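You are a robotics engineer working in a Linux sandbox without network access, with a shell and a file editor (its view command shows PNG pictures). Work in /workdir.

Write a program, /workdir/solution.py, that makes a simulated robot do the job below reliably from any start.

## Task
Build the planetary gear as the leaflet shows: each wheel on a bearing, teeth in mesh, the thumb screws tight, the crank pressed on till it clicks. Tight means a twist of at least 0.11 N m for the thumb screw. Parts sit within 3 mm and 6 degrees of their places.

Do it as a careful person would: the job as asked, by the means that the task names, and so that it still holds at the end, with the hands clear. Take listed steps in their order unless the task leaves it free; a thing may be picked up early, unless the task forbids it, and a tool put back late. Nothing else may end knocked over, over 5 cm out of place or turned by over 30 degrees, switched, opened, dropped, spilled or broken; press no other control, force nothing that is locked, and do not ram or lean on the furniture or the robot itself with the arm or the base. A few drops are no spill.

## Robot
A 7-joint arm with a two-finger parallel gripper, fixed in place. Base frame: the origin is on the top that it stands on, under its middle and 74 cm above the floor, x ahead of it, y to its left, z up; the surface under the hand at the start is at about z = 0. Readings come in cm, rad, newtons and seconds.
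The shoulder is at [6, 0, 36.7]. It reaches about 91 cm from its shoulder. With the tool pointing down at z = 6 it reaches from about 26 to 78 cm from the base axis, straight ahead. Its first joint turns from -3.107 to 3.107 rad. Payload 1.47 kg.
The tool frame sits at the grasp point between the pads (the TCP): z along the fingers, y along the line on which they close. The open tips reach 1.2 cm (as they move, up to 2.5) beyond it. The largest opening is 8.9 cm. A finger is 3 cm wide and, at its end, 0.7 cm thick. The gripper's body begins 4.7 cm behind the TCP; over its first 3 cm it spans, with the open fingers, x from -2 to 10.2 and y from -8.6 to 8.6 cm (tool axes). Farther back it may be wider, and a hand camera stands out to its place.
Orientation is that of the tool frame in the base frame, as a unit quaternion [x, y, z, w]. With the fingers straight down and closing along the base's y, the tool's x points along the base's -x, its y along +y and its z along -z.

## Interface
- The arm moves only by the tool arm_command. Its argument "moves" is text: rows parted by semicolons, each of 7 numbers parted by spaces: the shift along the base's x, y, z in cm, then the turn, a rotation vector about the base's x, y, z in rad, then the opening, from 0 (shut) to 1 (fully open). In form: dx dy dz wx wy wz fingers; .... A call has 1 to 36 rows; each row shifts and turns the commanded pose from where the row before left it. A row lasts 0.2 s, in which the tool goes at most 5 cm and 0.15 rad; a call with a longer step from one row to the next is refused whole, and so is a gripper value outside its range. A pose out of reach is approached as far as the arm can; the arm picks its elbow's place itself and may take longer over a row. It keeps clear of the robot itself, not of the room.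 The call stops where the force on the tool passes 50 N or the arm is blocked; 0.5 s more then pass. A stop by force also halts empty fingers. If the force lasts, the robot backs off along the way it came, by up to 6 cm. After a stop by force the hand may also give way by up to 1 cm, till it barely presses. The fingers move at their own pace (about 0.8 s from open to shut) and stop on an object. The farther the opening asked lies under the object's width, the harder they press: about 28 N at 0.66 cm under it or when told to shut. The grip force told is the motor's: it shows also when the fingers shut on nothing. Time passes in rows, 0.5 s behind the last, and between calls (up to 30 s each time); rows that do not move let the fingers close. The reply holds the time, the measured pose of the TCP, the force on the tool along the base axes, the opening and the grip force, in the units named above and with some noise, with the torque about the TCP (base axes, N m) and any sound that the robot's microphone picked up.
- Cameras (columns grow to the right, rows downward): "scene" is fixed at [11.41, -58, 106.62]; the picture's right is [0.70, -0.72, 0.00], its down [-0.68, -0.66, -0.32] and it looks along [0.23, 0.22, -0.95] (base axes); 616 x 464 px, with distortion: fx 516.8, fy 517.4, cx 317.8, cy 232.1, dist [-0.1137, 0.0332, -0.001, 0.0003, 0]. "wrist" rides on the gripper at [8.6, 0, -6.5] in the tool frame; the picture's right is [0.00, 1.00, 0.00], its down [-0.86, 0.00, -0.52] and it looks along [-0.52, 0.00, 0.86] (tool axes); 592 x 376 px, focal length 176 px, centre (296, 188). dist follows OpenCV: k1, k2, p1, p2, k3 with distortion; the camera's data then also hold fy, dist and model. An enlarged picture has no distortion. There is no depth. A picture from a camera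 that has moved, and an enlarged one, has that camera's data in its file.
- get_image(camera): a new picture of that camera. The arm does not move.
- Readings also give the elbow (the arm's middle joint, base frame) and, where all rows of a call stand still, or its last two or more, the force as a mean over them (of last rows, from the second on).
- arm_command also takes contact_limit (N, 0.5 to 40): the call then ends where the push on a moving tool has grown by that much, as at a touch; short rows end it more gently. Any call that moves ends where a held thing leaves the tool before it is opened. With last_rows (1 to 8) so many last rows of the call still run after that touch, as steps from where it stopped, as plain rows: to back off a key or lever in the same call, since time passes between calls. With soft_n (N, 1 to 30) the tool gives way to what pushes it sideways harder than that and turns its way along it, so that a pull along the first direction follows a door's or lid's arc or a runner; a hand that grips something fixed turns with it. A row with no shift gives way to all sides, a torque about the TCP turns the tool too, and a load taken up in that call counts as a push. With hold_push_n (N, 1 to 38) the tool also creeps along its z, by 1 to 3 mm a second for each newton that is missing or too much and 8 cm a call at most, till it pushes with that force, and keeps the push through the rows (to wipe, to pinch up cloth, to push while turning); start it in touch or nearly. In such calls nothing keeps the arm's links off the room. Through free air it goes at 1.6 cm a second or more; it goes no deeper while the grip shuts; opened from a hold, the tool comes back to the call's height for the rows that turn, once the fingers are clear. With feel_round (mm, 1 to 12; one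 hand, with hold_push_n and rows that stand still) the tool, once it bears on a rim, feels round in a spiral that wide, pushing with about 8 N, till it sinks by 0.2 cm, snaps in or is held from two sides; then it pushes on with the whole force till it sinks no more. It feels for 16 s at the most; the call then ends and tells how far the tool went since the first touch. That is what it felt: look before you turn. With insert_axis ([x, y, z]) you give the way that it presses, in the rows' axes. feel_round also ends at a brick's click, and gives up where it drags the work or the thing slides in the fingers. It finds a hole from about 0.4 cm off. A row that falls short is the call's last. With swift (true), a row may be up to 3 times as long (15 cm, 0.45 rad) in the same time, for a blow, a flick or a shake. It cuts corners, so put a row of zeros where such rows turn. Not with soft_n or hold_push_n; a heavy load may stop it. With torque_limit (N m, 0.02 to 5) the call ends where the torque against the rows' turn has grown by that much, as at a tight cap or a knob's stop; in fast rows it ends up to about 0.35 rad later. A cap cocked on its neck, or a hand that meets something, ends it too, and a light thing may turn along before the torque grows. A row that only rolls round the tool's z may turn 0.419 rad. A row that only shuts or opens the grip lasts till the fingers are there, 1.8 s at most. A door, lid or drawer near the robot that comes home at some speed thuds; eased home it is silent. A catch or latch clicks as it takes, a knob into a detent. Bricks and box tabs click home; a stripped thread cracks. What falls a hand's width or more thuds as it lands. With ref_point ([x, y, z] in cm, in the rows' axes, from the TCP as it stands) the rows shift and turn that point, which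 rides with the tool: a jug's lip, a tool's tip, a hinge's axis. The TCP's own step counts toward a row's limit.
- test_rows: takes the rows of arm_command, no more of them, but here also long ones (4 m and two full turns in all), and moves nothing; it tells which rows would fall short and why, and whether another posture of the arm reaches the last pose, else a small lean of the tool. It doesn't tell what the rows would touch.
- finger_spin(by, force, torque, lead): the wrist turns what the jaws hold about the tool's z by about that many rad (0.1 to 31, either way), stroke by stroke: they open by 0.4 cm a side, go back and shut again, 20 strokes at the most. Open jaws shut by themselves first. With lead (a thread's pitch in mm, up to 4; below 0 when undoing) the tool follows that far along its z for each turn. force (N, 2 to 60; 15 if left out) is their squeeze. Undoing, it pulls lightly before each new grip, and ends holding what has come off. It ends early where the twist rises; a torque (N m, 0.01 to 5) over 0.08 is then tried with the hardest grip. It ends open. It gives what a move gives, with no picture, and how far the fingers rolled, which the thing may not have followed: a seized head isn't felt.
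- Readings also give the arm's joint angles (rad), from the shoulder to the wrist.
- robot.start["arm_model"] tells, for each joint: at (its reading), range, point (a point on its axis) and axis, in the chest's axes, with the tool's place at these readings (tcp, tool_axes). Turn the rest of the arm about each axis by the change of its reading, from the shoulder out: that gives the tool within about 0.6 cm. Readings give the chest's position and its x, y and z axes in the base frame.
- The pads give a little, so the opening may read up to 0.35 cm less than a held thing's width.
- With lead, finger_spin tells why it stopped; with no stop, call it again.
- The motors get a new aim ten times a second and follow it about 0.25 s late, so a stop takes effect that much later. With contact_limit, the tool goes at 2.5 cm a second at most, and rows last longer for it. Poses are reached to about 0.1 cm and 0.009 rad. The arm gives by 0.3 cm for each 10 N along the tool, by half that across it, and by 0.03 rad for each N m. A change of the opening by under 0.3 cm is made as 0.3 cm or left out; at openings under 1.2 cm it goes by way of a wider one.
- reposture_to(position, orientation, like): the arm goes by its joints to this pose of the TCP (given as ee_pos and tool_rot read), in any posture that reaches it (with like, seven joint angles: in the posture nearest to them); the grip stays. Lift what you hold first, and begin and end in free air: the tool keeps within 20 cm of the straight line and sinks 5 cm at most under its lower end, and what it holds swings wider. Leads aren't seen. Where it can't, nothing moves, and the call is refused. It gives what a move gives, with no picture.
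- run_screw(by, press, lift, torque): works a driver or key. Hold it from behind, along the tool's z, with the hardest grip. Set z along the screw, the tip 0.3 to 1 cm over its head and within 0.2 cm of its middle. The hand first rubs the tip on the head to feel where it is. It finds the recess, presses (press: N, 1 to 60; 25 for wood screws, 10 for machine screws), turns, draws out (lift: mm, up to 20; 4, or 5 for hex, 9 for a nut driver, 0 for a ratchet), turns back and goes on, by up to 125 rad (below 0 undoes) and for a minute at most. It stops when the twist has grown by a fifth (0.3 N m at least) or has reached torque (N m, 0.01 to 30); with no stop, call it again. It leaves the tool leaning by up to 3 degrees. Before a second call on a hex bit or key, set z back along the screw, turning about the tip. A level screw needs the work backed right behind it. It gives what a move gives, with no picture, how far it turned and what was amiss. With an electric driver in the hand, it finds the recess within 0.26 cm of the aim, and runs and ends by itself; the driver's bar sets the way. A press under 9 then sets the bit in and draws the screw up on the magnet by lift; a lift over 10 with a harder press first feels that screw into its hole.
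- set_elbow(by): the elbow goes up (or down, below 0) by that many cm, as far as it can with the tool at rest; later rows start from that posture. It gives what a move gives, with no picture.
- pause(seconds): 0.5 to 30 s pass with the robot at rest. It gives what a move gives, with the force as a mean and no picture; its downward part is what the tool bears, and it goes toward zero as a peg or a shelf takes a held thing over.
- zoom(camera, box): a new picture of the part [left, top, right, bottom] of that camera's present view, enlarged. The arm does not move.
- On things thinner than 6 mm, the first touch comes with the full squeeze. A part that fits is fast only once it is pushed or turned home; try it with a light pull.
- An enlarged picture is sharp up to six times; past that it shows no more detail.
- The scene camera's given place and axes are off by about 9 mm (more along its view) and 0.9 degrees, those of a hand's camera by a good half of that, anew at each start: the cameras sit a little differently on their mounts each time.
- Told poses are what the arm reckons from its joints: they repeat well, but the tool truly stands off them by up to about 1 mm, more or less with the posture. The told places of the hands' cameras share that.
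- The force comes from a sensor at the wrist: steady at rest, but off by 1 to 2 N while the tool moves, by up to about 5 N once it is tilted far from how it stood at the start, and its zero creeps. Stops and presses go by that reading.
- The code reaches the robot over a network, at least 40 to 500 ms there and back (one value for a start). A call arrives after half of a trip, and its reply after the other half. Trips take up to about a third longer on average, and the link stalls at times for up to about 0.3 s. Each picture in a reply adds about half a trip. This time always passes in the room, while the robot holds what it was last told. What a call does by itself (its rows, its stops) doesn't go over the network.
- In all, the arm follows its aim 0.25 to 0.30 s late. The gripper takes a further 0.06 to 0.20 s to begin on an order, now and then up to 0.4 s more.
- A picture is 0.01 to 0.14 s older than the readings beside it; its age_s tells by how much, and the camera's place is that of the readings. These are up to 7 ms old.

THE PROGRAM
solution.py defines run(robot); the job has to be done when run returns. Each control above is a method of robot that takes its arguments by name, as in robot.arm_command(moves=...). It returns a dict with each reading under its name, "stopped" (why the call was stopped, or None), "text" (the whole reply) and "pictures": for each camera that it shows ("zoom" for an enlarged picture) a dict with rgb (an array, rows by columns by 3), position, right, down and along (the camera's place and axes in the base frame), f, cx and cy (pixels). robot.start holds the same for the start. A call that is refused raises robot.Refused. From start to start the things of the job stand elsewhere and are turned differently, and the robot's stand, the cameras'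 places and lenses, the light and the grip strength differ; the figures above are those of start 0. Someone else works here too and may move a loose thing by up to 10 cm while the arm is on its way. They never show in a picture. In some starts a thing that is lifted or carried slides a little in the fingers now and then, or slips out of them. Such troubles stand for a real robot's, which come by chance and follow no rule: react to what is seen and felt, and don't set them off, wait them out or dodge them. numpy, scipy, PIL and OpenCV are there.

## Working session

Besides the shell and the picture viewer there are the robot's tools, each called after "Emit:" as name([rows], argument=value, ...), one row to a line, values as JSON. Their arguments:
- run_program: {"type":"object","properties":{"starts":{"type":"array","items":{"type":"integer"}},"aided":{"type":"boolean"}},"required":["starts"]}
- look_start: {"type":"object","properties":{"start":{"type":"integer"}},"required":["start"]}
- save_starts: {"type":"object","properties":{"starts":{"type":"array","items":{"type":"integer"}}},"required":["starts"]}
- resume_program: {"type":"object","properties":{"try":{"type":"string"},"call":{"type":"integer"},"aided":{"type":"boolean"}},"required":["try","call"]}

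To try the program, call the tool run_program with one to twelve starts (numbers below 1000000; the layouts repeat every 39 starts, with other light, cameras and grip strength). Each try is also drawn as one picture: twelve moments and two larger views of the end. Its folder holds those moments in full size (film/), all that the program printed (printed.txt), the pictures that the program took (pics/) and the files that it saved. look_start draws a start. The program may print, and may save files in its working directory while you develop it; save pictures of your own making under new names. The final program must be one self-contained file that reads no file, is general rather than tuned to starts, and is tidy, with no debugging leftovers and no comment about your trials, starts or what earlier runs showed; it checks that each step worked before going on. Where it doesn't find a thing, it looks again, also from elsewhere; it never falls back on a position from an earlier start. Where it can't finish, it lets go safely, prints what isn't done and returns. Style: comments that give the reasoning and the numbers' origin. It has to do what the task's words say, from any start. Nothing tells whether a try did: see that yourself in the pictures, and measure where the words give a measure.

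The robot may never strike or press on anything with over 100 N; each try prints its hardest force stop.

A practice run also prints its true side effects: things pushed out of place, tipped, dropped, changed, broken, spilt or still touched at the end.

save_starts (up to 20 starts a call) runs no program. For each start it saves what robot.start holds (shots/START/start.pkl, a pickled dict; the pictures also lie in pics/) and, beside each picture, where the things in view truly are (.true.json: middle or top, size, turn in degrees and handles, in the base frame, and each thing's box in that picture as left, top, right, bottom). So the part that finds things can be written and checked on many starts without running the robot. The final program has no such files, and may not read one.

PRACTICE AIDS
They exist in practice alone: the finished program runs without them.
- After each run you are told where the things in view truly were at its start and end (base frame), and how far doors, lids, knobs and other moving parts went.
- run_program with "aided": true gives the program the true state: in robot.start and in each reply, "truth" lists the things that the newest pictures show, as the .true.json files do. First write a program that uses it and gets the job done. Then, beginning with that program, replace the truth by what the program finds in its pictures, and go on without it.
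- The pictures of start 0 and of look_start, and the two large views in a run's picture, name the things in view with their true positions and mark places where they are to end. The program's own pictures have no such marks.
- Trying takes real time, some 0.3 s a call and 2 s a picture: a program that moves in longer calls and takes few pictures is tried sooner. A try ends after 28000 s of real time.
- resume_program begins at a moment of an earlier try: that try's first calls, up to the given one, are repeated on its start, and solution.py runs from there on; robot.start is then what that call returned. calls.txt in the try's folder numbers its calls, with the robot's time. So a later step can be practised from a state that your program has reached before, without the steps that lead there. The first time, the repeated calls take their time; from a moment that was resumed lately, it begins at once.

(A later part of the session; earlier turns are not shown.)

```bash
cd /workdir && wc -l src/* dev/*.py && cat build.sh && cat src/10_head.py src/20_kit.py src/30_arm.py
```

```text
   109 src/10_head.py
   101 src/20_kit.py
   237 src/30_arm.py
   177 src/40_view.py
    88 src/45_findkit.py
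   134 src/46_survey.py
   277 src/47_measure.py
    76 src/50_map.py
   118 src/55_grasps.py
   254 src/60_job.py
   183 src/70_handle.py
   130 src/72_fetch.py
   199 src/75_fit.py
   181 src/80_build.py
    12 src/90_run.py
    20 dev/a1.py
    43 dev/cal0.py
    10 dev/cp.py
    25 dev/e1.py
    26 dev/e10.py
    30 dev/e2.py
    20 dev/e3.py
    26 dev/e4.py
    26 dev/e5.py
    32 dev/e6.py
    14 dev/e7.py
    10 dev/e8.py
    23 dev/e9.py
     7 dev/ed.py
   102 dev/fake.py
    31 dev/geo1.py
    26 dev/geo2.py
    18 dev/geo3.py
    17 dev/geo4.py
    76 dev/hooks.py
    37 dev/kin.py
    23 dev/off.py
    38 dev/shapefit.py
    10 dev/t_fit.py
    14 dev/t_head.py
    17 dev/t_hold.py
    13 dev/t_kit.py
    17 dev/t_meas.py
    15 dev/t_survey.py
    49 dev/tools.py
    39 dev/xlib.py
    20 dev/xp.py
  3150 total
#!/bin/bash
# usage: build.sh [dev files...]   (concatenates the sources; dev files are appended)
cd /workdir; cat src/*.py > sol.py; cat sol.py "$@" > solution.py; python3 -m py_compile solution.py
"""Builds the planetary gear of the leaflet from its loose parts.

Lengths are in cm, angles in rad, forces in N. A pose is a 4 x 4 matrix in the base frame.
The sizes of the kit and of the hand were measured in enlarged pictures; where things lie
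is always taken from the pictures of the present run.
"""
import collections
import functools
import itertools

import cv2
import numpy as np
from scipy.optimize import least_squares, minimize
from scipy.spatial import ConvexHull
from scipy.spatial.transform import Rotation

X, Y, Z = np.eye(3)
PI = np.pi
inv = np.linalg.inv
norm = np.linalg.norm
rad = np.radians


class Trouble(Exception):
    """A step did not work; the message says what was seen or felt."""


class Hopeless(Trouble):
    """A trouble that another try would not mend."""


def note(*items):
    pass


# ---------------------------------------------------------------- poses

def shift(*offset):
    T = np.eye(4)
    T[:3, 3] = np.ravel(offset)
    return T


def turn(vector):
    T = np.eye(4)
    T[:3, :3] = cv2.Rodrigues(np.asarray(vector, float))[0]
    return T


def twist(six):
    """A small move given as three shifts and a rotation vector."""
    return shift(six[:3]) @ turn(six[3:6])


def about(point, vector):
    return shift(point) @ turn(vector) @ shift(-np.asarray(point))


def apply(T, points):
    return np.asarray(points, float) @ T[:3, :3].T + T[:3, 3]


def rotvec(T):
    return Rotation.from_matrix(T[:3, :3]).as_rotvec()


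def first(items):
    return items[0]


def second(items):
    return items[1]


def unit(v):
    return v / max(norm(v), 1e-9)


def wrap(angle, period=2 * PI):
    return (angle + period / 2) % period - period / 2


def heading(v):
    return np.arctan2(v[1], v[0])


def polar(radius, angle, z=0.0):
    angle = np.asarray(angle, float)
    return np.stack([radius * np.cos(angle), radius * np.sin(angle), z + 0 * angle], -1)


def angles(n, period=2 * PI):
    return np.arange(n) * period / n


def slant(T):
    """Angle between the z axis of a pose and the vertical."""
    return np.arccos(np.clip(T[2, 2], -1, 1))


def swing(a, b):
    """Rotation vector of the shortest turn from direction a to direction b."""
    axis = np.cross(a, b)
    return unit(axis) * np.arctan2(norm(axis), np.dot(a, b))


DOWN = turn(PI * Y)  # the tool with its fingers straight down


# ---------------------------------------------------------------- the kit
# Kit frame: origin on the table under the centre pin, x along the mat towards the screw
# rack, y towards the single planet pin and the leaflets.

MAT = (-31.0, 31.0, -20.0, 13.0)       # x from, x to, y from, y to
MAT_TOP = 0.8
TABLE_EDGE = -24.0
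PLATE, PLATE_TOP = (-7.5, 7.5, -7.5, 7.5), 2.8
TRACK_RADII, TRACK_TOP = (5.8, 6.4), 3.0   # the white track that carries the ring gear
PIN_ANGLES = rad([90, 210, 330])
PINS = polar(3.6, PIN_ANGLES)          # pitch radii of sun and planet: 2 x 12 teeth x 3 mm / 2
PIN_TOP, PIN_HOLE = 6.64, 0.25
CENTRE_PIN_TOP = 6.1
COLLAR_TOP = 3.05                      # the bearings rest on a collar round each pin
BEARING_PEGS = [(x, -15.0) for x in (-27.5, -22.0, -16.5, -11.0)]
SPACER_PEGS = [(x, -6.0) for x in (15.0, 20.0, 25.0)]
RACK = (13.5, 26.5, -13.9, -12.1)
RACK_SOCKETS = [(x, -13.0) for x in (15.0, 20.0, 25.0)]
RACK_TOP, RACK_BOSS = 1.94, 0.6        # height and radius of a socket
LABEL = (-29.9, -19.7, -19.5, -17.9)
# The plate under the robot, in the base frame: from and to along x, y and z.
STAND = ((-15, 15), (-13.5, 23), (0, 10.5))


def prism(outline, low, high):
    outline = np.asarray(outline, float)[:, :2]
    return np.vstack([np.c_[outline, np.full(len(outline), z)] for z in (low, high)])


def cylinder(radius, low, high, centre=(0, 0), sides=32):
    return prism(polar(radius, angles(sides))[:, :2] + np.asarray(centre)[:2], low, high)


def turned(profile, centre=(0, 0)):
    """A convex body of revolution from its (radius, height) corners."""
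    return np.vstack([polar(radius, angles(32), z) + (*centre, 0) for radius, z in profile])


def block(box, low, high):
    x0, x1, y0, y1 = box
    return prism([(x0, y0), (x1, y0), (x1, y1), (x0, y1)], low, high)


def edges_of(box, low, high):
    x0, x1, y0, y1 = box
    return [block(side, low, high) for side in ((x0, x1, y0, y0), (x0, x1, y1, y1), (x0, x0, y0, y1), (x1, x1, y0, y1))]


def inside(box, points, margin=0.0):
    x, y = points[..., 0], points[..., 1]
    return ((x > box[0] - margin) & (x < box[1] + margin)
            & (y > box[2] - margin) & (y < box[3] + margin))


def wheel():
    """A 12-tooth wheel with a tooth along x; the teeth end in roofs that guide them into mesh."""
    flank = [(1.4, 0.23), (1.7, 0.26), (1.9, 0.21), (2.1, 0.06)]
    tooth = np.vstack([prism(flank + [(r, -w) for r, w in flank], 0.25, 1.15),
                       block((1.4, 2.08, -0.03, 0.03), 0, 1.4)])
    return [cylinder(1.48, 0, 1.4)] + [apply(turn(a * Z), tooth) for a in angles(12)]


def spoke(length, half_width, low, high):
    return np.vstack([block((0, length, -half_width, half_width), low, high),
                      cylinder(half_width, low, high, (length, 0))])


# Each part is a union of convex pieces, in a frame at the middle of its underside, z up.
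SHAPES = {
    "bearing": [cylinder(1.1, 0, 0.7)],
    "planet": wheel(),
    "sun": wheel() + [cylinder(1.0, 1.4, 5.35), turned([(0.71, 5.35), (0.71, 6.36), (0.6, 6.6)])],
    "ring": [cylinder(6.56, 0, 1.6, sides=72)],
    "spacer": [turned([(0.61, 0), (0.655, 0.04), (0.655, 2.17), (0.61, 2.21)])],
    "carrier": [cylinder(1.83, 0.03, 0.77)] + [apply(turn(a * Z), spoke(3.6, 1.03, 0.03, 0.77))
                                               for a in angles(3)],
    "screw": [cylinder(0.22, 0, 1.25), cylinder(0.6, 1.25, 1.5), cylinder(0.95, 1.5, 2.52)],
    "crank": [turned([(1.17, 0), (1.3, 0.14), (1.3, 1.13), (1.17, 1.27)]),
              np.vstack([block((0, 4.95, -0.69, 0.69), 0.14, 1.13), block((0, 4.95, -0.55, 0.55), 0, 1.27)]),
              turned([(0.74, 0), (0.88, 0.14), (0.88, 1.13), (0.74, 1.27)], (4.95, 0))],
}
# The crank's knob is black, so it is no part of the green outline.
KNOB = [cylinder(0.47, 1.27, 1.55, (4.95, 0)),
        turned([(0.47, 1.55), (0.76, 1.95), (0.76, 3.84), (0.58, 4.12)], (4.95, 0))]
RING_WALL = (5.1, 6.55)                    # from the tips of its teeth to its outside
SOLIDS = dict(SHAPES, crank=SHAPES["crank"] + KNOB, ring=[
    prism([polar(r, a + s * PI / 36) for r in RING_WALL for s in (-1, 1)], 0, 1.6) for a in angles(36)])
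SOLIDS["base"] = ([block(PLATE, MAT_TOP, PLATE_TOP), cylinder(0.42, PLATE_TOP, CENTRE_PIN_TOP)]
                  + [cylinder(0.42, PLATE_TOP, PIN_TOP, pin) for pin in PINS]
                  + [apply(turn(a * Z), block((*TRACK_RADII, -0.6, 0.6), PLATE_TOP, TRACK_TOP)) for a in angles(36)])
PLANET_BORE, PLANET_POCKET = 0.73, 1.1     # radii of the hole in its top and in its underside
SHAFT = [cylinder(1.0, 3.9, 5.35), SHAPES["sun"][-1]]   # what shows of the sun above the carrier
SCREW_TOP, SCREW_RIM = 2.52, 0.925         # the rim runs midway through the knurl
LEAD_IN, THREAD = 0.58, 0.52               # a screw sinks so far into its pin, then turns down so far
PITCH = 0.8                                # in mm
SEAL = (0.605, 0.914)                      # radii of the dark ring on a bearing's face
# Hue of the coloured parts in degrees, and how far it may be off.
HUES = {"planet": (44, 11), "sun": (356, 14), "ring": (221, 25), "spacer": (40, 15),
        "carrier": (20, 11), "crank": (130, 30)}


# ---------------------------------------------------------------- the hand and the arm

FULL_OPENING = 8.88
PAD_HALF, PAD_CORNER = 1.5, 0.1
# The hand camera as it is meant to sit: place in the tool frame; right, down and along.
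CAMERA = shift(8.63, 0, -6.44) @ turn(-0.5439 * Y) @ turn(PI / 2 * Z)


def tip_reach(opening):
    """How far the finger tips lie beyond the TCP: they swing on links of 6.3 cm."""
    return 2.5 - 6.3 + np.sqrt(6.3 ** 2 - (opening / 2 - 0.6) ** 2)


def box_points(x, y, z, spacing):
    axes = [np.linspace(a, b, int(abs(b - a) / spacing) + 2) for a, b in (x, y, z)]
    grid = np.stack(np.meshgrid(*axes, indexing="ij"), -1)
    shell = np.ones(grid.shape[:3], bool)
    shell[1:-1, 1:-1, 1:-1] = False
    return grid[shell]


@functools.lru_cache(maxsize=None)
def finger_pieces(opening):
    """Points on the pad, its backing and its link, for both fingers, in the tool frame."""
    y, tip = opening / 2, tip_reach(opening)
    pad = box_points((-PAD_HALF, PAD_HALF), (y, y + 0.75), (tip - 3.9, tip), 0.4)
    centre = np.c_[np.sign(pad[:, 0]) * (PAD_HALF - PAD_CORNER), pad[:, 1],
                   np.full(len(pad), tip - PAD_CORNER)]
    corner = (abs(pad[:, 0]) > PAD_HALF - PAD_CORNER) & (pad[:, 2] > tip - PAD_CORNER)
    out = (pad - centre)[corner]
    pad[corner] = centre[corner] + out * np.minimum(1, PAD_CORNER / norm(out, axis=1))[:, None]
    backing = box_points((-0.95, 0.95), (y + 0.75, y + 1.4), (tip - 4.9, tip - 1.05), 0.5)
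    elbow = [np.interp(opening, (0, 4.4, FULL_OPENING), v) for v in ((5, 7, 8.4), (-3.7, -4.9, -6.9))]
    link = np.vstack([np.linspace((x, y + 1.5, tip - 4.1), (x, *elbow), 10) for x in (-0.8, 0, 0.8)])
    return [piece * [1, side, 1] for side in (1, -1) for piece in (pad, backing, link)]


@functools.lru_cache(maxsize=None)
def hand_points(opening):
    """Points on the fingers, and on the rest of the hand, in the tool frame."""
    body = np.vstack([box_points((-2.3, 2.3), (-5.1, 5.1), (-8, -4.6), 1.5),
                      box_points((-3.8, 3.8), (-5.1, 5.1), (-25, -9), 2.5),
                      box_points((6.7, 10.3), (-1.6, 1.6), (-9.2, -5.2), 1.5),
                      box_points((-5.9, -3.5), (-2.2, 2.2), (-12, -7.7), 1.5)])
    return np.vstack(finger_pieces(opening)), body


class Kinematics:
    """The arm's joints, from robot.start["arm_model"]."""

    def __init__(self, start):
        model = start["arm_model"]
        self.at = np.array(model["at"])
        self.range = np.array(model["range"])
        self.points = np.array(model["point"]) + start["chest position"]
        self.axes = np.array([unit(np.array(a, float)) for a in model["axis"]])
        self.tool = told_pose(start)
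        self.shoulder = self.points[0]
        self.hand_length = abs((self.tool[:3, 3] - self.points[5]) @ self.tool[:3, 2])

    def forward(self, q):
        """The tool's pose, and a point and the axis of each joint."""
        R, t = np.eye(3), np.zeros(3)
        points, axes = np.empty((7, 3)), np.empty((7, 3))
        for i in range(7):
            points[i], axes[i] = R @ self.points[i] + t, R @ self.axes[i]
            R = R @ cv2.Rodrigues(self.axes[i] * (q[i] - self.at[i]))[0]
            t = points[i] - R @ self.points[i]
        T = shift(t)
        T[:3, :3] = R
        return T @ self.tool, points, axes

    def inverse(self, T):
        """Joint angles with the elbow straight up and some room to every limit, or None."""
        wrist = T[:3, 3] - self.hand_length * T[:3, 2] - self.shoulder
        if norm(wrist) > 72.5:   # upper arm, forearm and wrist offset in line
            return None
        q = np.array([heading(wrist), 0.6, 0, 1.8, 0, 0.8, 0])
        D = inv(self.forward(q)[0]) @ T
        q[6] = np.arctan2(D[1, 0] - D[0, 1], D[0, 0] + D[1, 1])
        free = [0, 1, 3, 4, 5, 6]
        for tolerance in np.geomspace(0.02, 0.5, 40):   # with the wrist straight it converges slowly
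            now, points, axes = self.forward(q)
            spin = cv2.Rodrigues(T[:3, :3] @ now[:3, :3].T)[0].ravel()
            error = np.r_[T[:3, 3] - now[:3, 3], 25 * spin]
            if norm(error) < tolerance:
                q[[4, 6]] = wrap(q[[4, 6]])
                spare = np.minimum(q - self.range[:, 0], self.range[:, 1] - q).min()
                # Under 0.5 rad at the elbow the arm is all but stretched and cannot correct.
                return q if spare > 0.06 and q[3] > 0.5 else None
            J = np.r_[np.cross(axes, now[:3, 3] - points).T, 25 * axes.T][:, free]
            step = J.T @ np.linalg.solve(J @ J.T + np.eye(6), error)
            q[free] += step * min(1, 0.4 / abs(step).max())
        return None

    def link_points(self, q):
        """Points under the forearm and the wrist; the wrist's motor stands out by 8 cm."""
        _, p, _ = self.forward(q)
        spine = np.vstack([np.linspace(p[3], p[4], 8), np.linspace(p[5], p[6], 4)])
        around = np.vstack([polar(8, angles(16), -3.5), polar(5.3, angles(12), -6.5), polar(2.6, angles(6), -8)])
        return (spine[:, None] + around).reshape(-1, 3)


def told_pose(reply):
    T = shift(reply["ee_pos"])
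    T[:3, :3] = Rotation.from_quat(reply["tool_rot"]).as_matrix()
    return T


LET_SLIP = "left the tool"   # in the robot's words for a stop


class Arm:
    """The robot's controls, in poses and widths."""

    def __init__(self, robot):
        self.robot = robot
        self.reply = robot.start
        self.kin = Kinematics(robot.start)
        self.asked = FULL_OPENING
        self.bias = np.zeros(6)       # what the camera's told place adds to the tool's
        self.mount = np.zeros(6)      # how the camera truly sits on its told place
        self.gains = np.ones(3)       # white balance of the hand camera
        self.clicks = 0               # how many the microphone has picked up

    @property
    def pose(self):
        T = told_pose(self.reply)
        return shift(self.bias[:3]) @ about(T[:3, 3], self.bias[3:]) @ T

    @property
    def position(self):
        return self.pose[:3, 3]

    @property
    def joints(self):
        return np.array(self.reply["joint angles"])

    @property
    def opening(self):
        return self.reply["opening"]

    @property
    def force(self):
        return np.array(self.reply["contact_force"])

    def rows(self, steps, **options):
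        """Runs steps of (shift, rotation vector); returns why the arm stopped, or None."""
        fingers = float(np.clip(self.asked / FULL_OPENING, 0, 1))
        for at in range(0, len(steps), 36):
            text = ";".join(" ".join(f"{v:.4f}" for v in (*step, fingers))
                            for step in steps[at:at + 36])
            self.reply = self.robot.arm_command(moves=text, **options)
            self.clicks += any(sound in str(self.reply.get("heard")) for sound in ("click", "snap"))
            if self.reply["stopped"]:
                return self.reply["stopped"]
        return None

    def follow(self, poses, stride=4.5, **options):
        """Goes through the poses, `stride` cm and 0.14 rad a row at most."""
        steps, last = [], self.pose
        for T in poses:
            move, spin = T[:3, 3] - last[:3, 3], rotvec(T @ inv(last))
            count = int(max(norm(move) / stride, norm(spin) / 0.14)) + 1
            steps += [np.r_[move, spin] / count] * count
            last = T
        return self.rows(steps, **options)

    def move(self, T, stride=3.0):
        stopped = self.follow([T], stride)
        if stopped and LET_SLIP in stopped and self.asked > 0:   # open fingers left what they pressed on
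            stopped = self.follow([T], stride)
        if stopped:
            raise Trouble(f"a move was stopped: {stopped}")

    def settle(self, T):
        """Goes to T and takes out what is left of the error; the joints stick within 0.6 mm."""
        for _ in range(3):
            self.move(T)
            if norm(T[:3, 3] - self.position) < 0.07 and norm(rotvec(T @ inv(self.pose))) < 0.008:
                break

    def probe(self, T, limit, stride=0.4):
        """Goes to T slowly, till the push grows by `limit`; tells whether it touched."""
        return bool(self.follow([T], stride, contact_limit=limit))

    def lift(self, by, stride=1.5):
        self.move(shift(0, 0, by) @ self.pose, stride)

    def grip(self, width):
        if width != self.asked:
            self.asked = width
            self.rows([np.zeros(6)])

    def rest(self):
        self.rows([np.zeros(6)] * 2)

    def roll(self, angle, stride, **options):
        """Turns the upright hand clockwise as seen from above, `stride` rad a row at most."""
        count = int(abs(angle) / stride) + 1
        return self.rows([np.r_[0, 0, 0, -angle / count * Z]] * count, **options)

    def reposture(self, T, q):
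        """Goes to T by the joints, in the posture nearest to q; tells whether there was a way."""
        told = about(T[:3, 3], -self.bias[3:]) @ T
        try:
            self.reply = self.robot.reposture_to(
                position=(told[:3, 3] - self.bias[:3]).tolist(),
                orientation=Rotation.from_matrix(told[:3, :3]).as_quat().tolist(), like=q.tolist())
        except self.robot.Refused:
            return False
        return True

    def camera(self, T=None):
        """A view without a picture: what the hand camera would see with the tool at T."""
        lens = dict(self.robot.start["pictures"]["wrist"])
        told = (self.pose if T is None else T) @ CAMERA
        lens.update(right=told[:3, 0], down=told[:3, 1], along=told[:3, 2], position=told[:3, 3])
        return View(lens, self.mount)

    def fingers_in(self, view):
        return silhouette(view, self.pose, finger_pieces(round(self.opening, 1)))

    def zoom(self, box):
        picture = self.robot.zoom(camera="wrist", box=[int(round(v)) for v in box])["pictures"]["zoom"]
        return View(picture, self.mount, self.gains)

    def look(self, points):
        """An enlarged picture that holds the points; six times is the most that is sharp."""
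        wide = self.camera()
        pixels = wide.project(points)
        low, high = pixels.min(0), pixels.max(0)
        size = wide.size * np.clip(((high - low + 4) / wide.size).max(), 1 / 6, 1)
        middle = np.clip((low + high) / 2, size / 2, wide.size - size / 2)
        return self.zoom(np.r_[middle - size / 2, middle + size / 2])
```

```bash
cd /workdir && cat src/75_fit.py src/80_build.py src/90_run.py
```

```text
# ---------------------------------------------------------------- putting parts in their places

class Fitter(Fetcher):
    """Brings a held part down onto its seat, and presses it home if it is a tight fit."""

    def base_cues(self, view):
        """The edges of the plate and of the parts that sit close on it, as far as nothing hides them."""
        cover, cues = self.arm.fingers_in(view), []
        if self.held:
            cover = cover | silhouette(view, self.arm.pose @ self.held.pose, self.held.solid)

        def curves_of(part, pieces):
            def curves(view, T):
                points, normals, signs = outline(view, T @ part.pose, pieces, -1, part.solid, 6)
                return apply(part.pose, points), normals, signs
            return curves

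        for kind in ("crank", "sun", "screw", "base", "carrier"):   # from the top down
            for part in (part for part in self.built if part.kind == kind):
                pieces = SHAFT if kind == "sun" else part.solid
                if kind == "base":
                    cues.append(unhidden((view, view.light, pin_curves, 0.03), cover))
                    continue
                if kind in ("sun", "carrier"):
                    cues.append(unhidden((view, colourfulness(view.rgb, kind), curves_of(part, pieces), 0.1), cover))
                cover = cover | silhouette(view, self.base @ part.pose, pieces)
        for part in self.built[1:]:
            cover = cover | silhouette(view, self.base @ part.pose, part.solid)
        return cues + [unhidden((view, view.light, track_curves, 0.03), cover)]

    def locate(self):
        """Measures the base anew from where the hand is: it can creep on the mat, and the arm's
        own error differs by a millimetre from posture to posture."""
        view = self.arm.look(apply(self.base, np.vstack([polar(6.8, angles(12), TRACK_TOP), PINS + PIN_TOP * Z, [SUN_TOP * Z]])))
        cues = self.base_cues(view)

        def fit(start):
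            return fit_edges(cues, lambda x: level(self.base, x), start, np.array([0.2, 0.2, 0.1, 0.01]), (8, 5, 3, 2, 2))

        x, share = fit(np.zeros(4))
        if share < 0.55:   # it may have been shoved
            other, better = fit(search_level(cues, self.base, 3.0))
            x, share = (other, better) if better > share + 0.2 else (x, share)
        note("locate", x, share, view, cues)
        if share > 0.4:
            self.base = level(self.base, x)

    def loading_step(self, down):
        """Under load the arm springs mostly about its shoulder, so outwards as well as up, and
        would drag the base along. This step of the aim adds load and no side force."""
        lever = self.arm.position - self.arm.kin.shoulder
        return down * np.r_[0.8 * lever[2] * lever[:2] / (lever[:2] @ lever[:2]), -1]

    def stir(self, radius, axis, twist_by, load=0.2):
        """Bears lightly on the part and takes it once round a small circle, turning it to and fro
        about its axis, so that its chamfers catch; then lets the load and the side force off."""
        arm = self.arm
        arm.rest()
        zero, start, step = arm.force, arm.pose, self.loading_step(load)
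        poses = [shift(step)] + [shift(step + polar(radius, a)) @ about(axis, twist_by * np.sin(a) * Z) for a in angles(8)]
        arm.follow([P @ start for P in poses + [shift(step)] * 3])
        force = arm.force - zero
        note("stir", radius, arm.position - start[:3, 3], force)
        arm.rows([np.r_[np.clip(0.025 * force * [1, 1, 0], -0.2, 0.2) - self.loading_step(0.04 * force[2]), 0, 0, 0]])

    def push(self, seat, limit, stride=0.35, to_click=False):
        """From a light touch, pushes straight down in short steps till the TCP bottoms at the
        height `seat`, or it clicks, or the force reaches the limit; then eases off.
        Returns the height left."""
        arm = self.arm
        arm.rest()
        zero, spring, loading, clicks = arm.force, np.zeros(3), 1.0, arm.clicks
        for _ in range(40):
            force, before = arm.force - zero, arm.position
            if force[2] > limit or before[2] < seat - 0.35:
                break
            down = np.clip((limit + 1 - force[2]) * 0.04, 0.08, stride)   # the arm yields 0.4 mm/N
            if loading < 0.2 and before[2] > seat + 0.9:
                down = 0.7
            step = self.loading_step(loading * down) - (1 - loading) * down * Z
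            step[:2] += np.clip(0.02 * force[:2], -0.15, 0.15)
            stopped = arm.rows([np.r_[step, 0, 0, 0], np.zeros(6), np.zeros(6)])
            spring = np.zeros(3) if stopped else spring + step - (arm.position - before)
            loading = np.clip(1 - 1.5 * (before - arm.position)[2] / down, 0, 1)
            note("step", arm.position[2] - seat, arm.force - zero, arm.position[:2], arm.opening)
            bottomed = loading > 0.6 and arm.force[2] - zero[2] > force[2] + 10 * down and arm.position[2] < seat + 0.15
            if (arm.clicks > clicks if to_click else bottomed) or (stopped and LET_SLIP not in stopped):
                break
        left = arm.position[2] - seat
        arm.rows([np.r_[-spring / 3, 0, 0, 0]] * 3)
        return left

    def press(self, part, spot, opening, start, limit=44):
        """Presses a part home with the finger tips on a spot of it, which stands at most `start`
        above its place. Returns how far above its place the spot ended."""
        arm, heights = self.arm, self.heights()
        heights.clear(apply(self.base @ part.pose, spot), 0.7)   # a pin may rise between the tips

        def tool(roll):
            tips = apply(self.base @ part.pose, spot)
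            return shift(tips + tip_reach(opening) * Z) @ turn((heading(arm.kin.shoulder - tips) + roll) * Z) @ turn(PI * X)

        # The tips hold best against side forces that run across their closing axis.
        roll = min(PI + angles(24), key=lambda a: self.strain(shift(0, 0, 0.2) @ tool(a), (opening,), heights) + 2 * abs(np.sin(a)))
        hover = shift(0, 0, start + 2.0) @ tool(roll)
        arm.lift(max(0.5, hover[2, 3] - arm.position[2]))
        arm.grip(opening)
        if norm(hover[:3, 3] - arm.position) < 2 and abs(arm.joints - arm.kin.inverse(hover)).max() < 1.7 and part.kind != "crank":
            arm.move(hover)
        else:
            self.travel(hover)
        self.locate()
        T = tool(roll)
        arm.settle(shift(0, 0, start + 0.4) @ T)
        arm.probe(shift(0, 0, -0.4) @ T, 3)
        left = self.push(T[2, 3], limit, to_click=part.kind == "crank")
        arm.lift(start + 2.0 - left, 1.0)
        note("pressed", left)
        return left

    def touch_at(self, over, reach, limit):
        """Lifts the held part to the height of `over`, goes across to it, and comes down by `reach`
        at most, till it touches. Dragging the part there would swing it in the pads."""
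        arm = self.arm
        arm.follow([shift(0, 0, over[2, 3] - arm.position[2]) @ arm.pose, over, over,
                    shift(0, 0, -reach) @ over], 0.3, contact_limit=limit)

    @staticmethod
    def poses_round(T, pitch, count):
        """T and poses beside it on a grid of triangles, the likeliest first: the pictures of a held
        part and of its seat are least sure along the camera's view."""
        along, across = unit(np.cross(T[:3, 1], Z)), T[:3, 1]
        grid = [(i + j / 2, 0.87 * j) for i in range(7, -8, -1) for j in range(-3, 4)]
        return [shift(pitch * (a * along + b * across)) @ T
                for a, b in sorted(grid, key=lambda spot: np.hypot(spot[0], 1.6 * spot[1]))[:count]]

    def work_in(self, T, step, axis):
        """Lowers the held part onto its seat, stirring it where it catches, till it is down or a
        tight fit has taken hold of it."""
        arm, radius = self.arm, 0.18
        for _ in range(7):
            before = arm.position[2] - T[2, 3]
            arm.probe(shift(0, 0, -before - 0.4) @ arm.pose, 3)
            left = arm.position[2] - T[2, 3]
            note("lowered", left, (arm.position - T[:3, 3])[:2])
            if left < 0.2 or radius > 0.4 or not self.holding():
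                break
            self.stir(radius, axis, step.twist * radius / 0.18, 0.3 if step.bites else 0.2)
            if arm.position[2] - T[2, 3] < step.bites:
                break
            radius += 0.08 * (arm.position[2] - T[2, 3] > before - 0.6)

    def find_mouth(self, T, step, axis):
        """For a part that is tight from the start. It goes in freely by only 1.5 mm, less than its
        height in the hand is known to. So it is first set down well beside its seat, and then
        stirred on spots round the seat, till it sinks lower than it stood there."""
        arm, over = self.arm, shift(0, 0, step.entry + 0.35) @ T
        self.touch_at(shift(0.45 * T[:3, 1]) @ over, 0.9, 3)
        top = arm.position[2]
        note("lowered", top - T[2, 3], (arm.position - T[:3, 3])[:2])
        for spot in self.poses_round(over, 0.2, 13):
            self.touch_at(spot, step.entry + 0.75, 3)
            note("lowered", arm.position[2] - T[2, 3], (arm.position - T[:3, 3])[:2])
            self.stir(0.2, axis, 0, 0.3)
            if arm.position[2] < top - 0.1 or not self.holding():
                return
            top = max(arm.position[2], top - 0.03)   # with each stir it may creep up the pads
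        raise Trouble(f"the {step.kind} did not find its seat")

    def tap_in(self, T):
        """Tries the held screw's tip on spots ever farther round the mouth of its hole, where the
        tool is at T, till it goes in."""
        arm = self.arm
        arm.rest()
        free = arm.force
        for spot in self.poses_round(shift(0, 0, 0.45) @ T, 0.1, 45):
            self.touch_at(spot, 0.45 + LEAD_IN + 0.4, 2.5)
            depth = T[2, 3] - arm.position[2]
            if not self.holding() or depth > LEAD_IN + 0.4:
                break
            # Once the thread has caught, a lift of 3 mm pulls on it with some 6 N.
            arm.rows([np.r_[0.15 * Z, 0, 0, 0]] * 2 + [np.zeros(6)] * 3)
            note("tap", (spot - T)[:2, 3], arm.position - T[:3, 3], depth, arm.force - free)
            if arm.force[2] < free[2] - 2.5 or depth > LEAD_IN - 0.15:
                return arm.rows([np.r_[-0.3 * Z, 0, 0, 0]])
        raise Trouble("the screw's tip did not find the thread")

    def find_head(self, screw):
        """Measures the head of a screw on its pin by the rim of its top; returns its pose, or None."""
        arm, T = self.arm, self.base @ screw.pose
        view = arm.look(apply(T, cylinder(1.5, 1.3, 3.2)))
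        cues = [unhidden((view, view.light, head_curves, 0.03), arm.fingers_in(view))]
        starts = [shift(0, 0, z) @ T for z in np.arange(-0.6, 0.61, 0.1)]
        pose, share = max((refine(cues, S, shift(S[:3, 3]), (0.1, 0.1, 0.1, 1e-4, 1e-4, 1e-4), (4, 3, 2, 1.5))
                           for S in starts), key=second)
        note("head", share, pose, T, view)
        return pose if share > 0.6 and norm((pose - T)[:2, 3]) < 0.4 else None


# ---------------------------------------------------------------- the leaflet's steps

# place: of the part's underside, in the plate's frame; turns: how many headings are alike;
# entry: the height above that place at which the part can first touch; hover: from where the
# pins are in sight past it; bites: the height under which a tight fit holds it (0 for a loose
# one); twist: how far to turn it to and fro where it catches; tips: where the finger tips bear
# on it to press it home, and their opening.
Step = collections.namedtuple("Step", "kind place turns entry hover bites twist tips", defaults=(0, 0, None))
SPACER_SEAT = COLLAR_TOP + 0.7
CARRIER_SEAT = SPACER_SEAT + 2.2
SUN_SHOULDER, SUN_TOP = COLLAR_TOP + 5.35, COLLAR_TOP + 6.6
STEPS = (
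    [Step("bearing", at + COLLAR_TOP * Z, 24, top - COLLAR_TOP, 6.1, top - COLLAR_TOP - 0.17, 0, (0.7, 1.2))
     for at, top in zip([np.zeros(3), *PINS], [CENTRE_PIN_TOP] + 3 * [PIN_TOP])]
    + [Step("planet", pin + COLLAR_TOP * Z, 12, 3.6, 6.8, 0.65, 0, (1.4, 1.2)) for pin in PINS]
    + [Step("sun", COLLAR_TOP * Z, 12, 3.1, 6.8, 0.65, 0.07, (6.6, 0.15)),
       Step("ring", TRACK_TOP * Z, 36, 3.7, 7.5, 0, 0.025)]
    + [Step("spacer", pin + SPACER_SEAT * Z, 24, 2.9, 6.5) for pin in PINS]
    + [Step("carrier", CARRIER_SEAT * Z, 3, 3.7, 6.0, 0, 0.03)]
    + [Step("screw", pin + (PIN_TOP - LEAD_IN) * Z, 24, LEAD_IN, 6.5) for pin in PINS]
    + [Step("crank", SUN_SHOULDER * Z, 1, 1.25, 4.0, 1.1, 0, (1.27, 1.2))])
TIGHT = 0.16    # N m: 0.11 is asked for, and the wrist's sensor may err by 0.02


class Builder(Fitter):
    left = 0.0    # how far the part last placed still stands above its seat

    def planets_heading(self):
        """The mean heading of the planets' teeth, from their pattern of colour round each pin."""
        view = self.picture_of(apply(self.base, polar(6.5, angles(12), 4.0)), 20)
        if view is None:
            raise Trouble("the planets cannot be seen")
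        colour, around = colourfulness(view.rgb, "planet"), angles(360)
        teeth = [(sample(colour, view.project(apply(self.base, pin + polar(1.9, around, COLLAR_TOP + 0.9)))[None])[0]
                  * np.exp(12j * around)).mean() for pin in PINS]
        note("teeth", np.degrees(np.angle(teeth) / 12), np.abs(teeth), view)
        return np.angle(sum(teeth)) / 12

    def seats(self, step):
        """The poses in which the part is right. Of 12 : 12 : 36 teeth, a gap has to face a tooth."""
        yaw = PIN_ANGLES[0] if step.kind == "carrier" else 0
        if step.kind in ("sun", "ring"):
            planets = self.planets_heading()
            yaw = PI / 12 - planets if step.kind == "sun" else (planets - PI / 12) / 3
        return [shift(step.place) @ turn((yaw + a) * Z) for a in angles(step.turns)]

    def place(self, step):
        """Fetches the part and leaves it on its seat, or as far down as a tight fit lets it go."""
        seats = self.seats(step)
        self.fetch(step.kind, [self.base @ seat for seat in seats])
        seat = inv(self.base) @ self.carry([self.base @ seat for seat in seats], step.hover)
        self.locate()
        self.arm.clicks = 0
        if step.kind == "screw":
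            self.tap_in(self.base @ shift(0, 0, step.entry) @ seat)
        else:
            self.left = self.work_in(seat, step)
            note("worked", step.kind, self.left)
            if not self.holding() or not -0.3 < self.left < max(step.bites + 0.1, 0.3):
                raise Trouble(f"the {step.kind} stopped {self.left:.1f} cm above its place")
        self.let_go()
        self.built.append(Thing(step.kind, seat))

    def reject(self, part, reason):
        """Counts a placed part as loose again, so that it will be looked for and taken anew."""
        self.built.remove(part)
        self.things.append(Thing(part.kind, self.base @ part.pose))
        raise Trouble(f"the {part.kind} {reason}")

    def press_home(self, part, step):
        for _ in range(3):
            self.left = self.press(part, step.tips[0] * Z, step.tips[1], max(self.left, 0) + 0.3)
            if self.arm.clicks if part.kind == "crank" else self.left < 0.15:
                break
        if abs(self.left) > 0.3:
            self.reject(part, f"was {self.left:.1f} cm off its height when pressed")
        if part.kind == "crank" and not self.arm.clicks:
            raise Hopeless("the crank was pressed down, but no click was heard")

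    def confirm(self, part, step):
        """Looks whether a loose fit has stayed in its place. Brass does not show against the yellow
        planets, but a spacer that went down its pin's whole length cannot be elsewhere."""
        self.arm.lift(step.entry + 1.5)
        if part.kind != "spacer":
            thing = Thing(part.kind, self.base @ part.pose)
            pose, grade = self.part_fitter(thing)(thing.pose, shift(thing.middle), (0.2, 0.2, 0.3, 0.05, 0.05, 0.01))
            off = norm((pose - thing.pose)[:3, 3]) + slant(pose) * np.ptp(thing.points[:, 0]) / 2
            note("confirm", part.kind, grade, off)
            if grade < 0.3 or off > 0.6:
                self.reject(part, "has not stayed in its place")

    def tighten(self, screw):
        """Takes a started screw from above and turns it till it is both down and tight."""
        arm, lowest = self.arm, PIN_TOP - LEAD_IN - THREAD
        heights, head = self.heights(screw), self.base @ screw.pose
        bearing = heading(arm.kin.shoulder - head[:3, 3])

        def tool(roll):   # with the finger tips 7 mm down the head's 10
            return shift(apply(head, (0, 0, SCREW_TOP - 0.7 + tip_reach(1.9)))) @ turn((bearing + roll) * Z) @ DOWN

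        # The fingers start clear of the sun's shaft, with the last joint wound back for a stroke.
        roll = min(np.arange(-0.4, 2.8, 0.1), key=lambda a: self.strain(tool(a), (2.7,), heights) + 0.2 * abs(a - 1.3))
        arm.lift(max(0.5, self.base[2, 3] + 15 - arm.position[2]))
        arm.grip(2.7)
        self.travel(shift(0, 0, 4.0) @ tool(roll))
        self.locate()
        head = self.find_head(screw)
        if head is None:
            self.reject(screw, "does not stand on its pin")
        arm.settle(shift(0, 0, 1.1) @ tool(roll))
        if arm.probe(tool(roll), 4):
            raise Trouble("the fingers met something beside the screw")
        for _ in range(8):
            stopped = arm.spin(by=31, torque=TIGHT, lead=PITCH)
            head = self.find_head(screw)
            note("spun", stopped, arm.reply.get("fingers rolled"), arm.reply.get("strokes"))
            if head is None or "hold nothing" in stopped:
                raise Trouble("the screw has got away from the fingers")
            screw.pose = shift(0, 0, (head - self.base @ screw.pose)[2, 3]) @ screw.pose
            if "torque asked" in stopped and screw.pose[2, 3] < lowest + 0.2:
                return arm.lift(4.0)
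        raise Trouble("the screw does not come tight")

    def finish(self, part, step):
        if step.kind == "screw":
            self.tighten(part)
        elif step.tips:
            self.press_home(part, step)
        else:
            self.confirm(part, step)
        note("built", part)

    def recover(self):
        """Leaves the hand empty and clear after a trouble, and looks at what has become of things."""
        arm = self.arm
        if self.held and not self.holding():
            self.held, self.scene = None, arm.position
        if self.held:
            arm.lift(3.0)
            kind, heights = self.held.kind, self.heights()
            ups = [self.grasp.up] + [Z] * (kind != "screw")
            goals = [resting(kind, up, spot, a) for up in ups
                     for spot in self.spots_for(kind, up, arm.position, heights) for a in angles(12)]
            goal = self.best_goal(self.held.pose, self.grasp.width, goals, heights, 1.0)[1]
            if goal is None:
                raise Trouble(f"there is nowhere to put the {kind} down")
            self.travel(shift(0, 0, 3) @ goal @ inv(self.held.pose))
            self.set_down(goal)
            return
        arm.lift(max(0.5, 15 - arm.position[2]))
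        if self.scene is not None:
            self.survey_round(self.scene, 11)

    def do(self, step):
        """Does a step, setting things straight and trying again after each trouble."""
        count = len(self.built)
        for attempt in range(8):
            try:
                if attempt:
                    self.recover()
                if len(self.built) == count:
                    self.place(step)
                return self.finish(self.built[-1], step)
            except Hopeless:
                raise
            except (Trouble, self.robot.Refused) as trouble:
                print(f"{step.kind}: {trouble}")
                note("TROUBLE", trouble)
        raise Trouble(f"the {step.kind} could not be fitted")

    def withdraw(self):
        """Ends with an empty hand, well above the table."""
        for attempt in (self.recover, self.let_go):
            try:
                if self.held:
                    attempt()
            except (Trouble, self.robot.Refused) as trouble:
                print(trouble)
        self.arm.follow([shift(0, 0, max(3, 25 - self.arm.position[2])) @ self.arm.pose])


def run(robot):
    builder, to_do = Builder(robot), list(STEPS)
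    try:
        builder.find_kit()
        builder.survey(TILES)
        while to_do:
            builder.do(to_do[0])
            to_do.pop(0)
        print("The planetary gear is built.")
    except (Trouble, robot.Refused) as trouble:
        print(f"Stopped because {trouble}. Not fitted: {', '.join(step.kind for step in to_do)}.")
    builder.withdraw()
```

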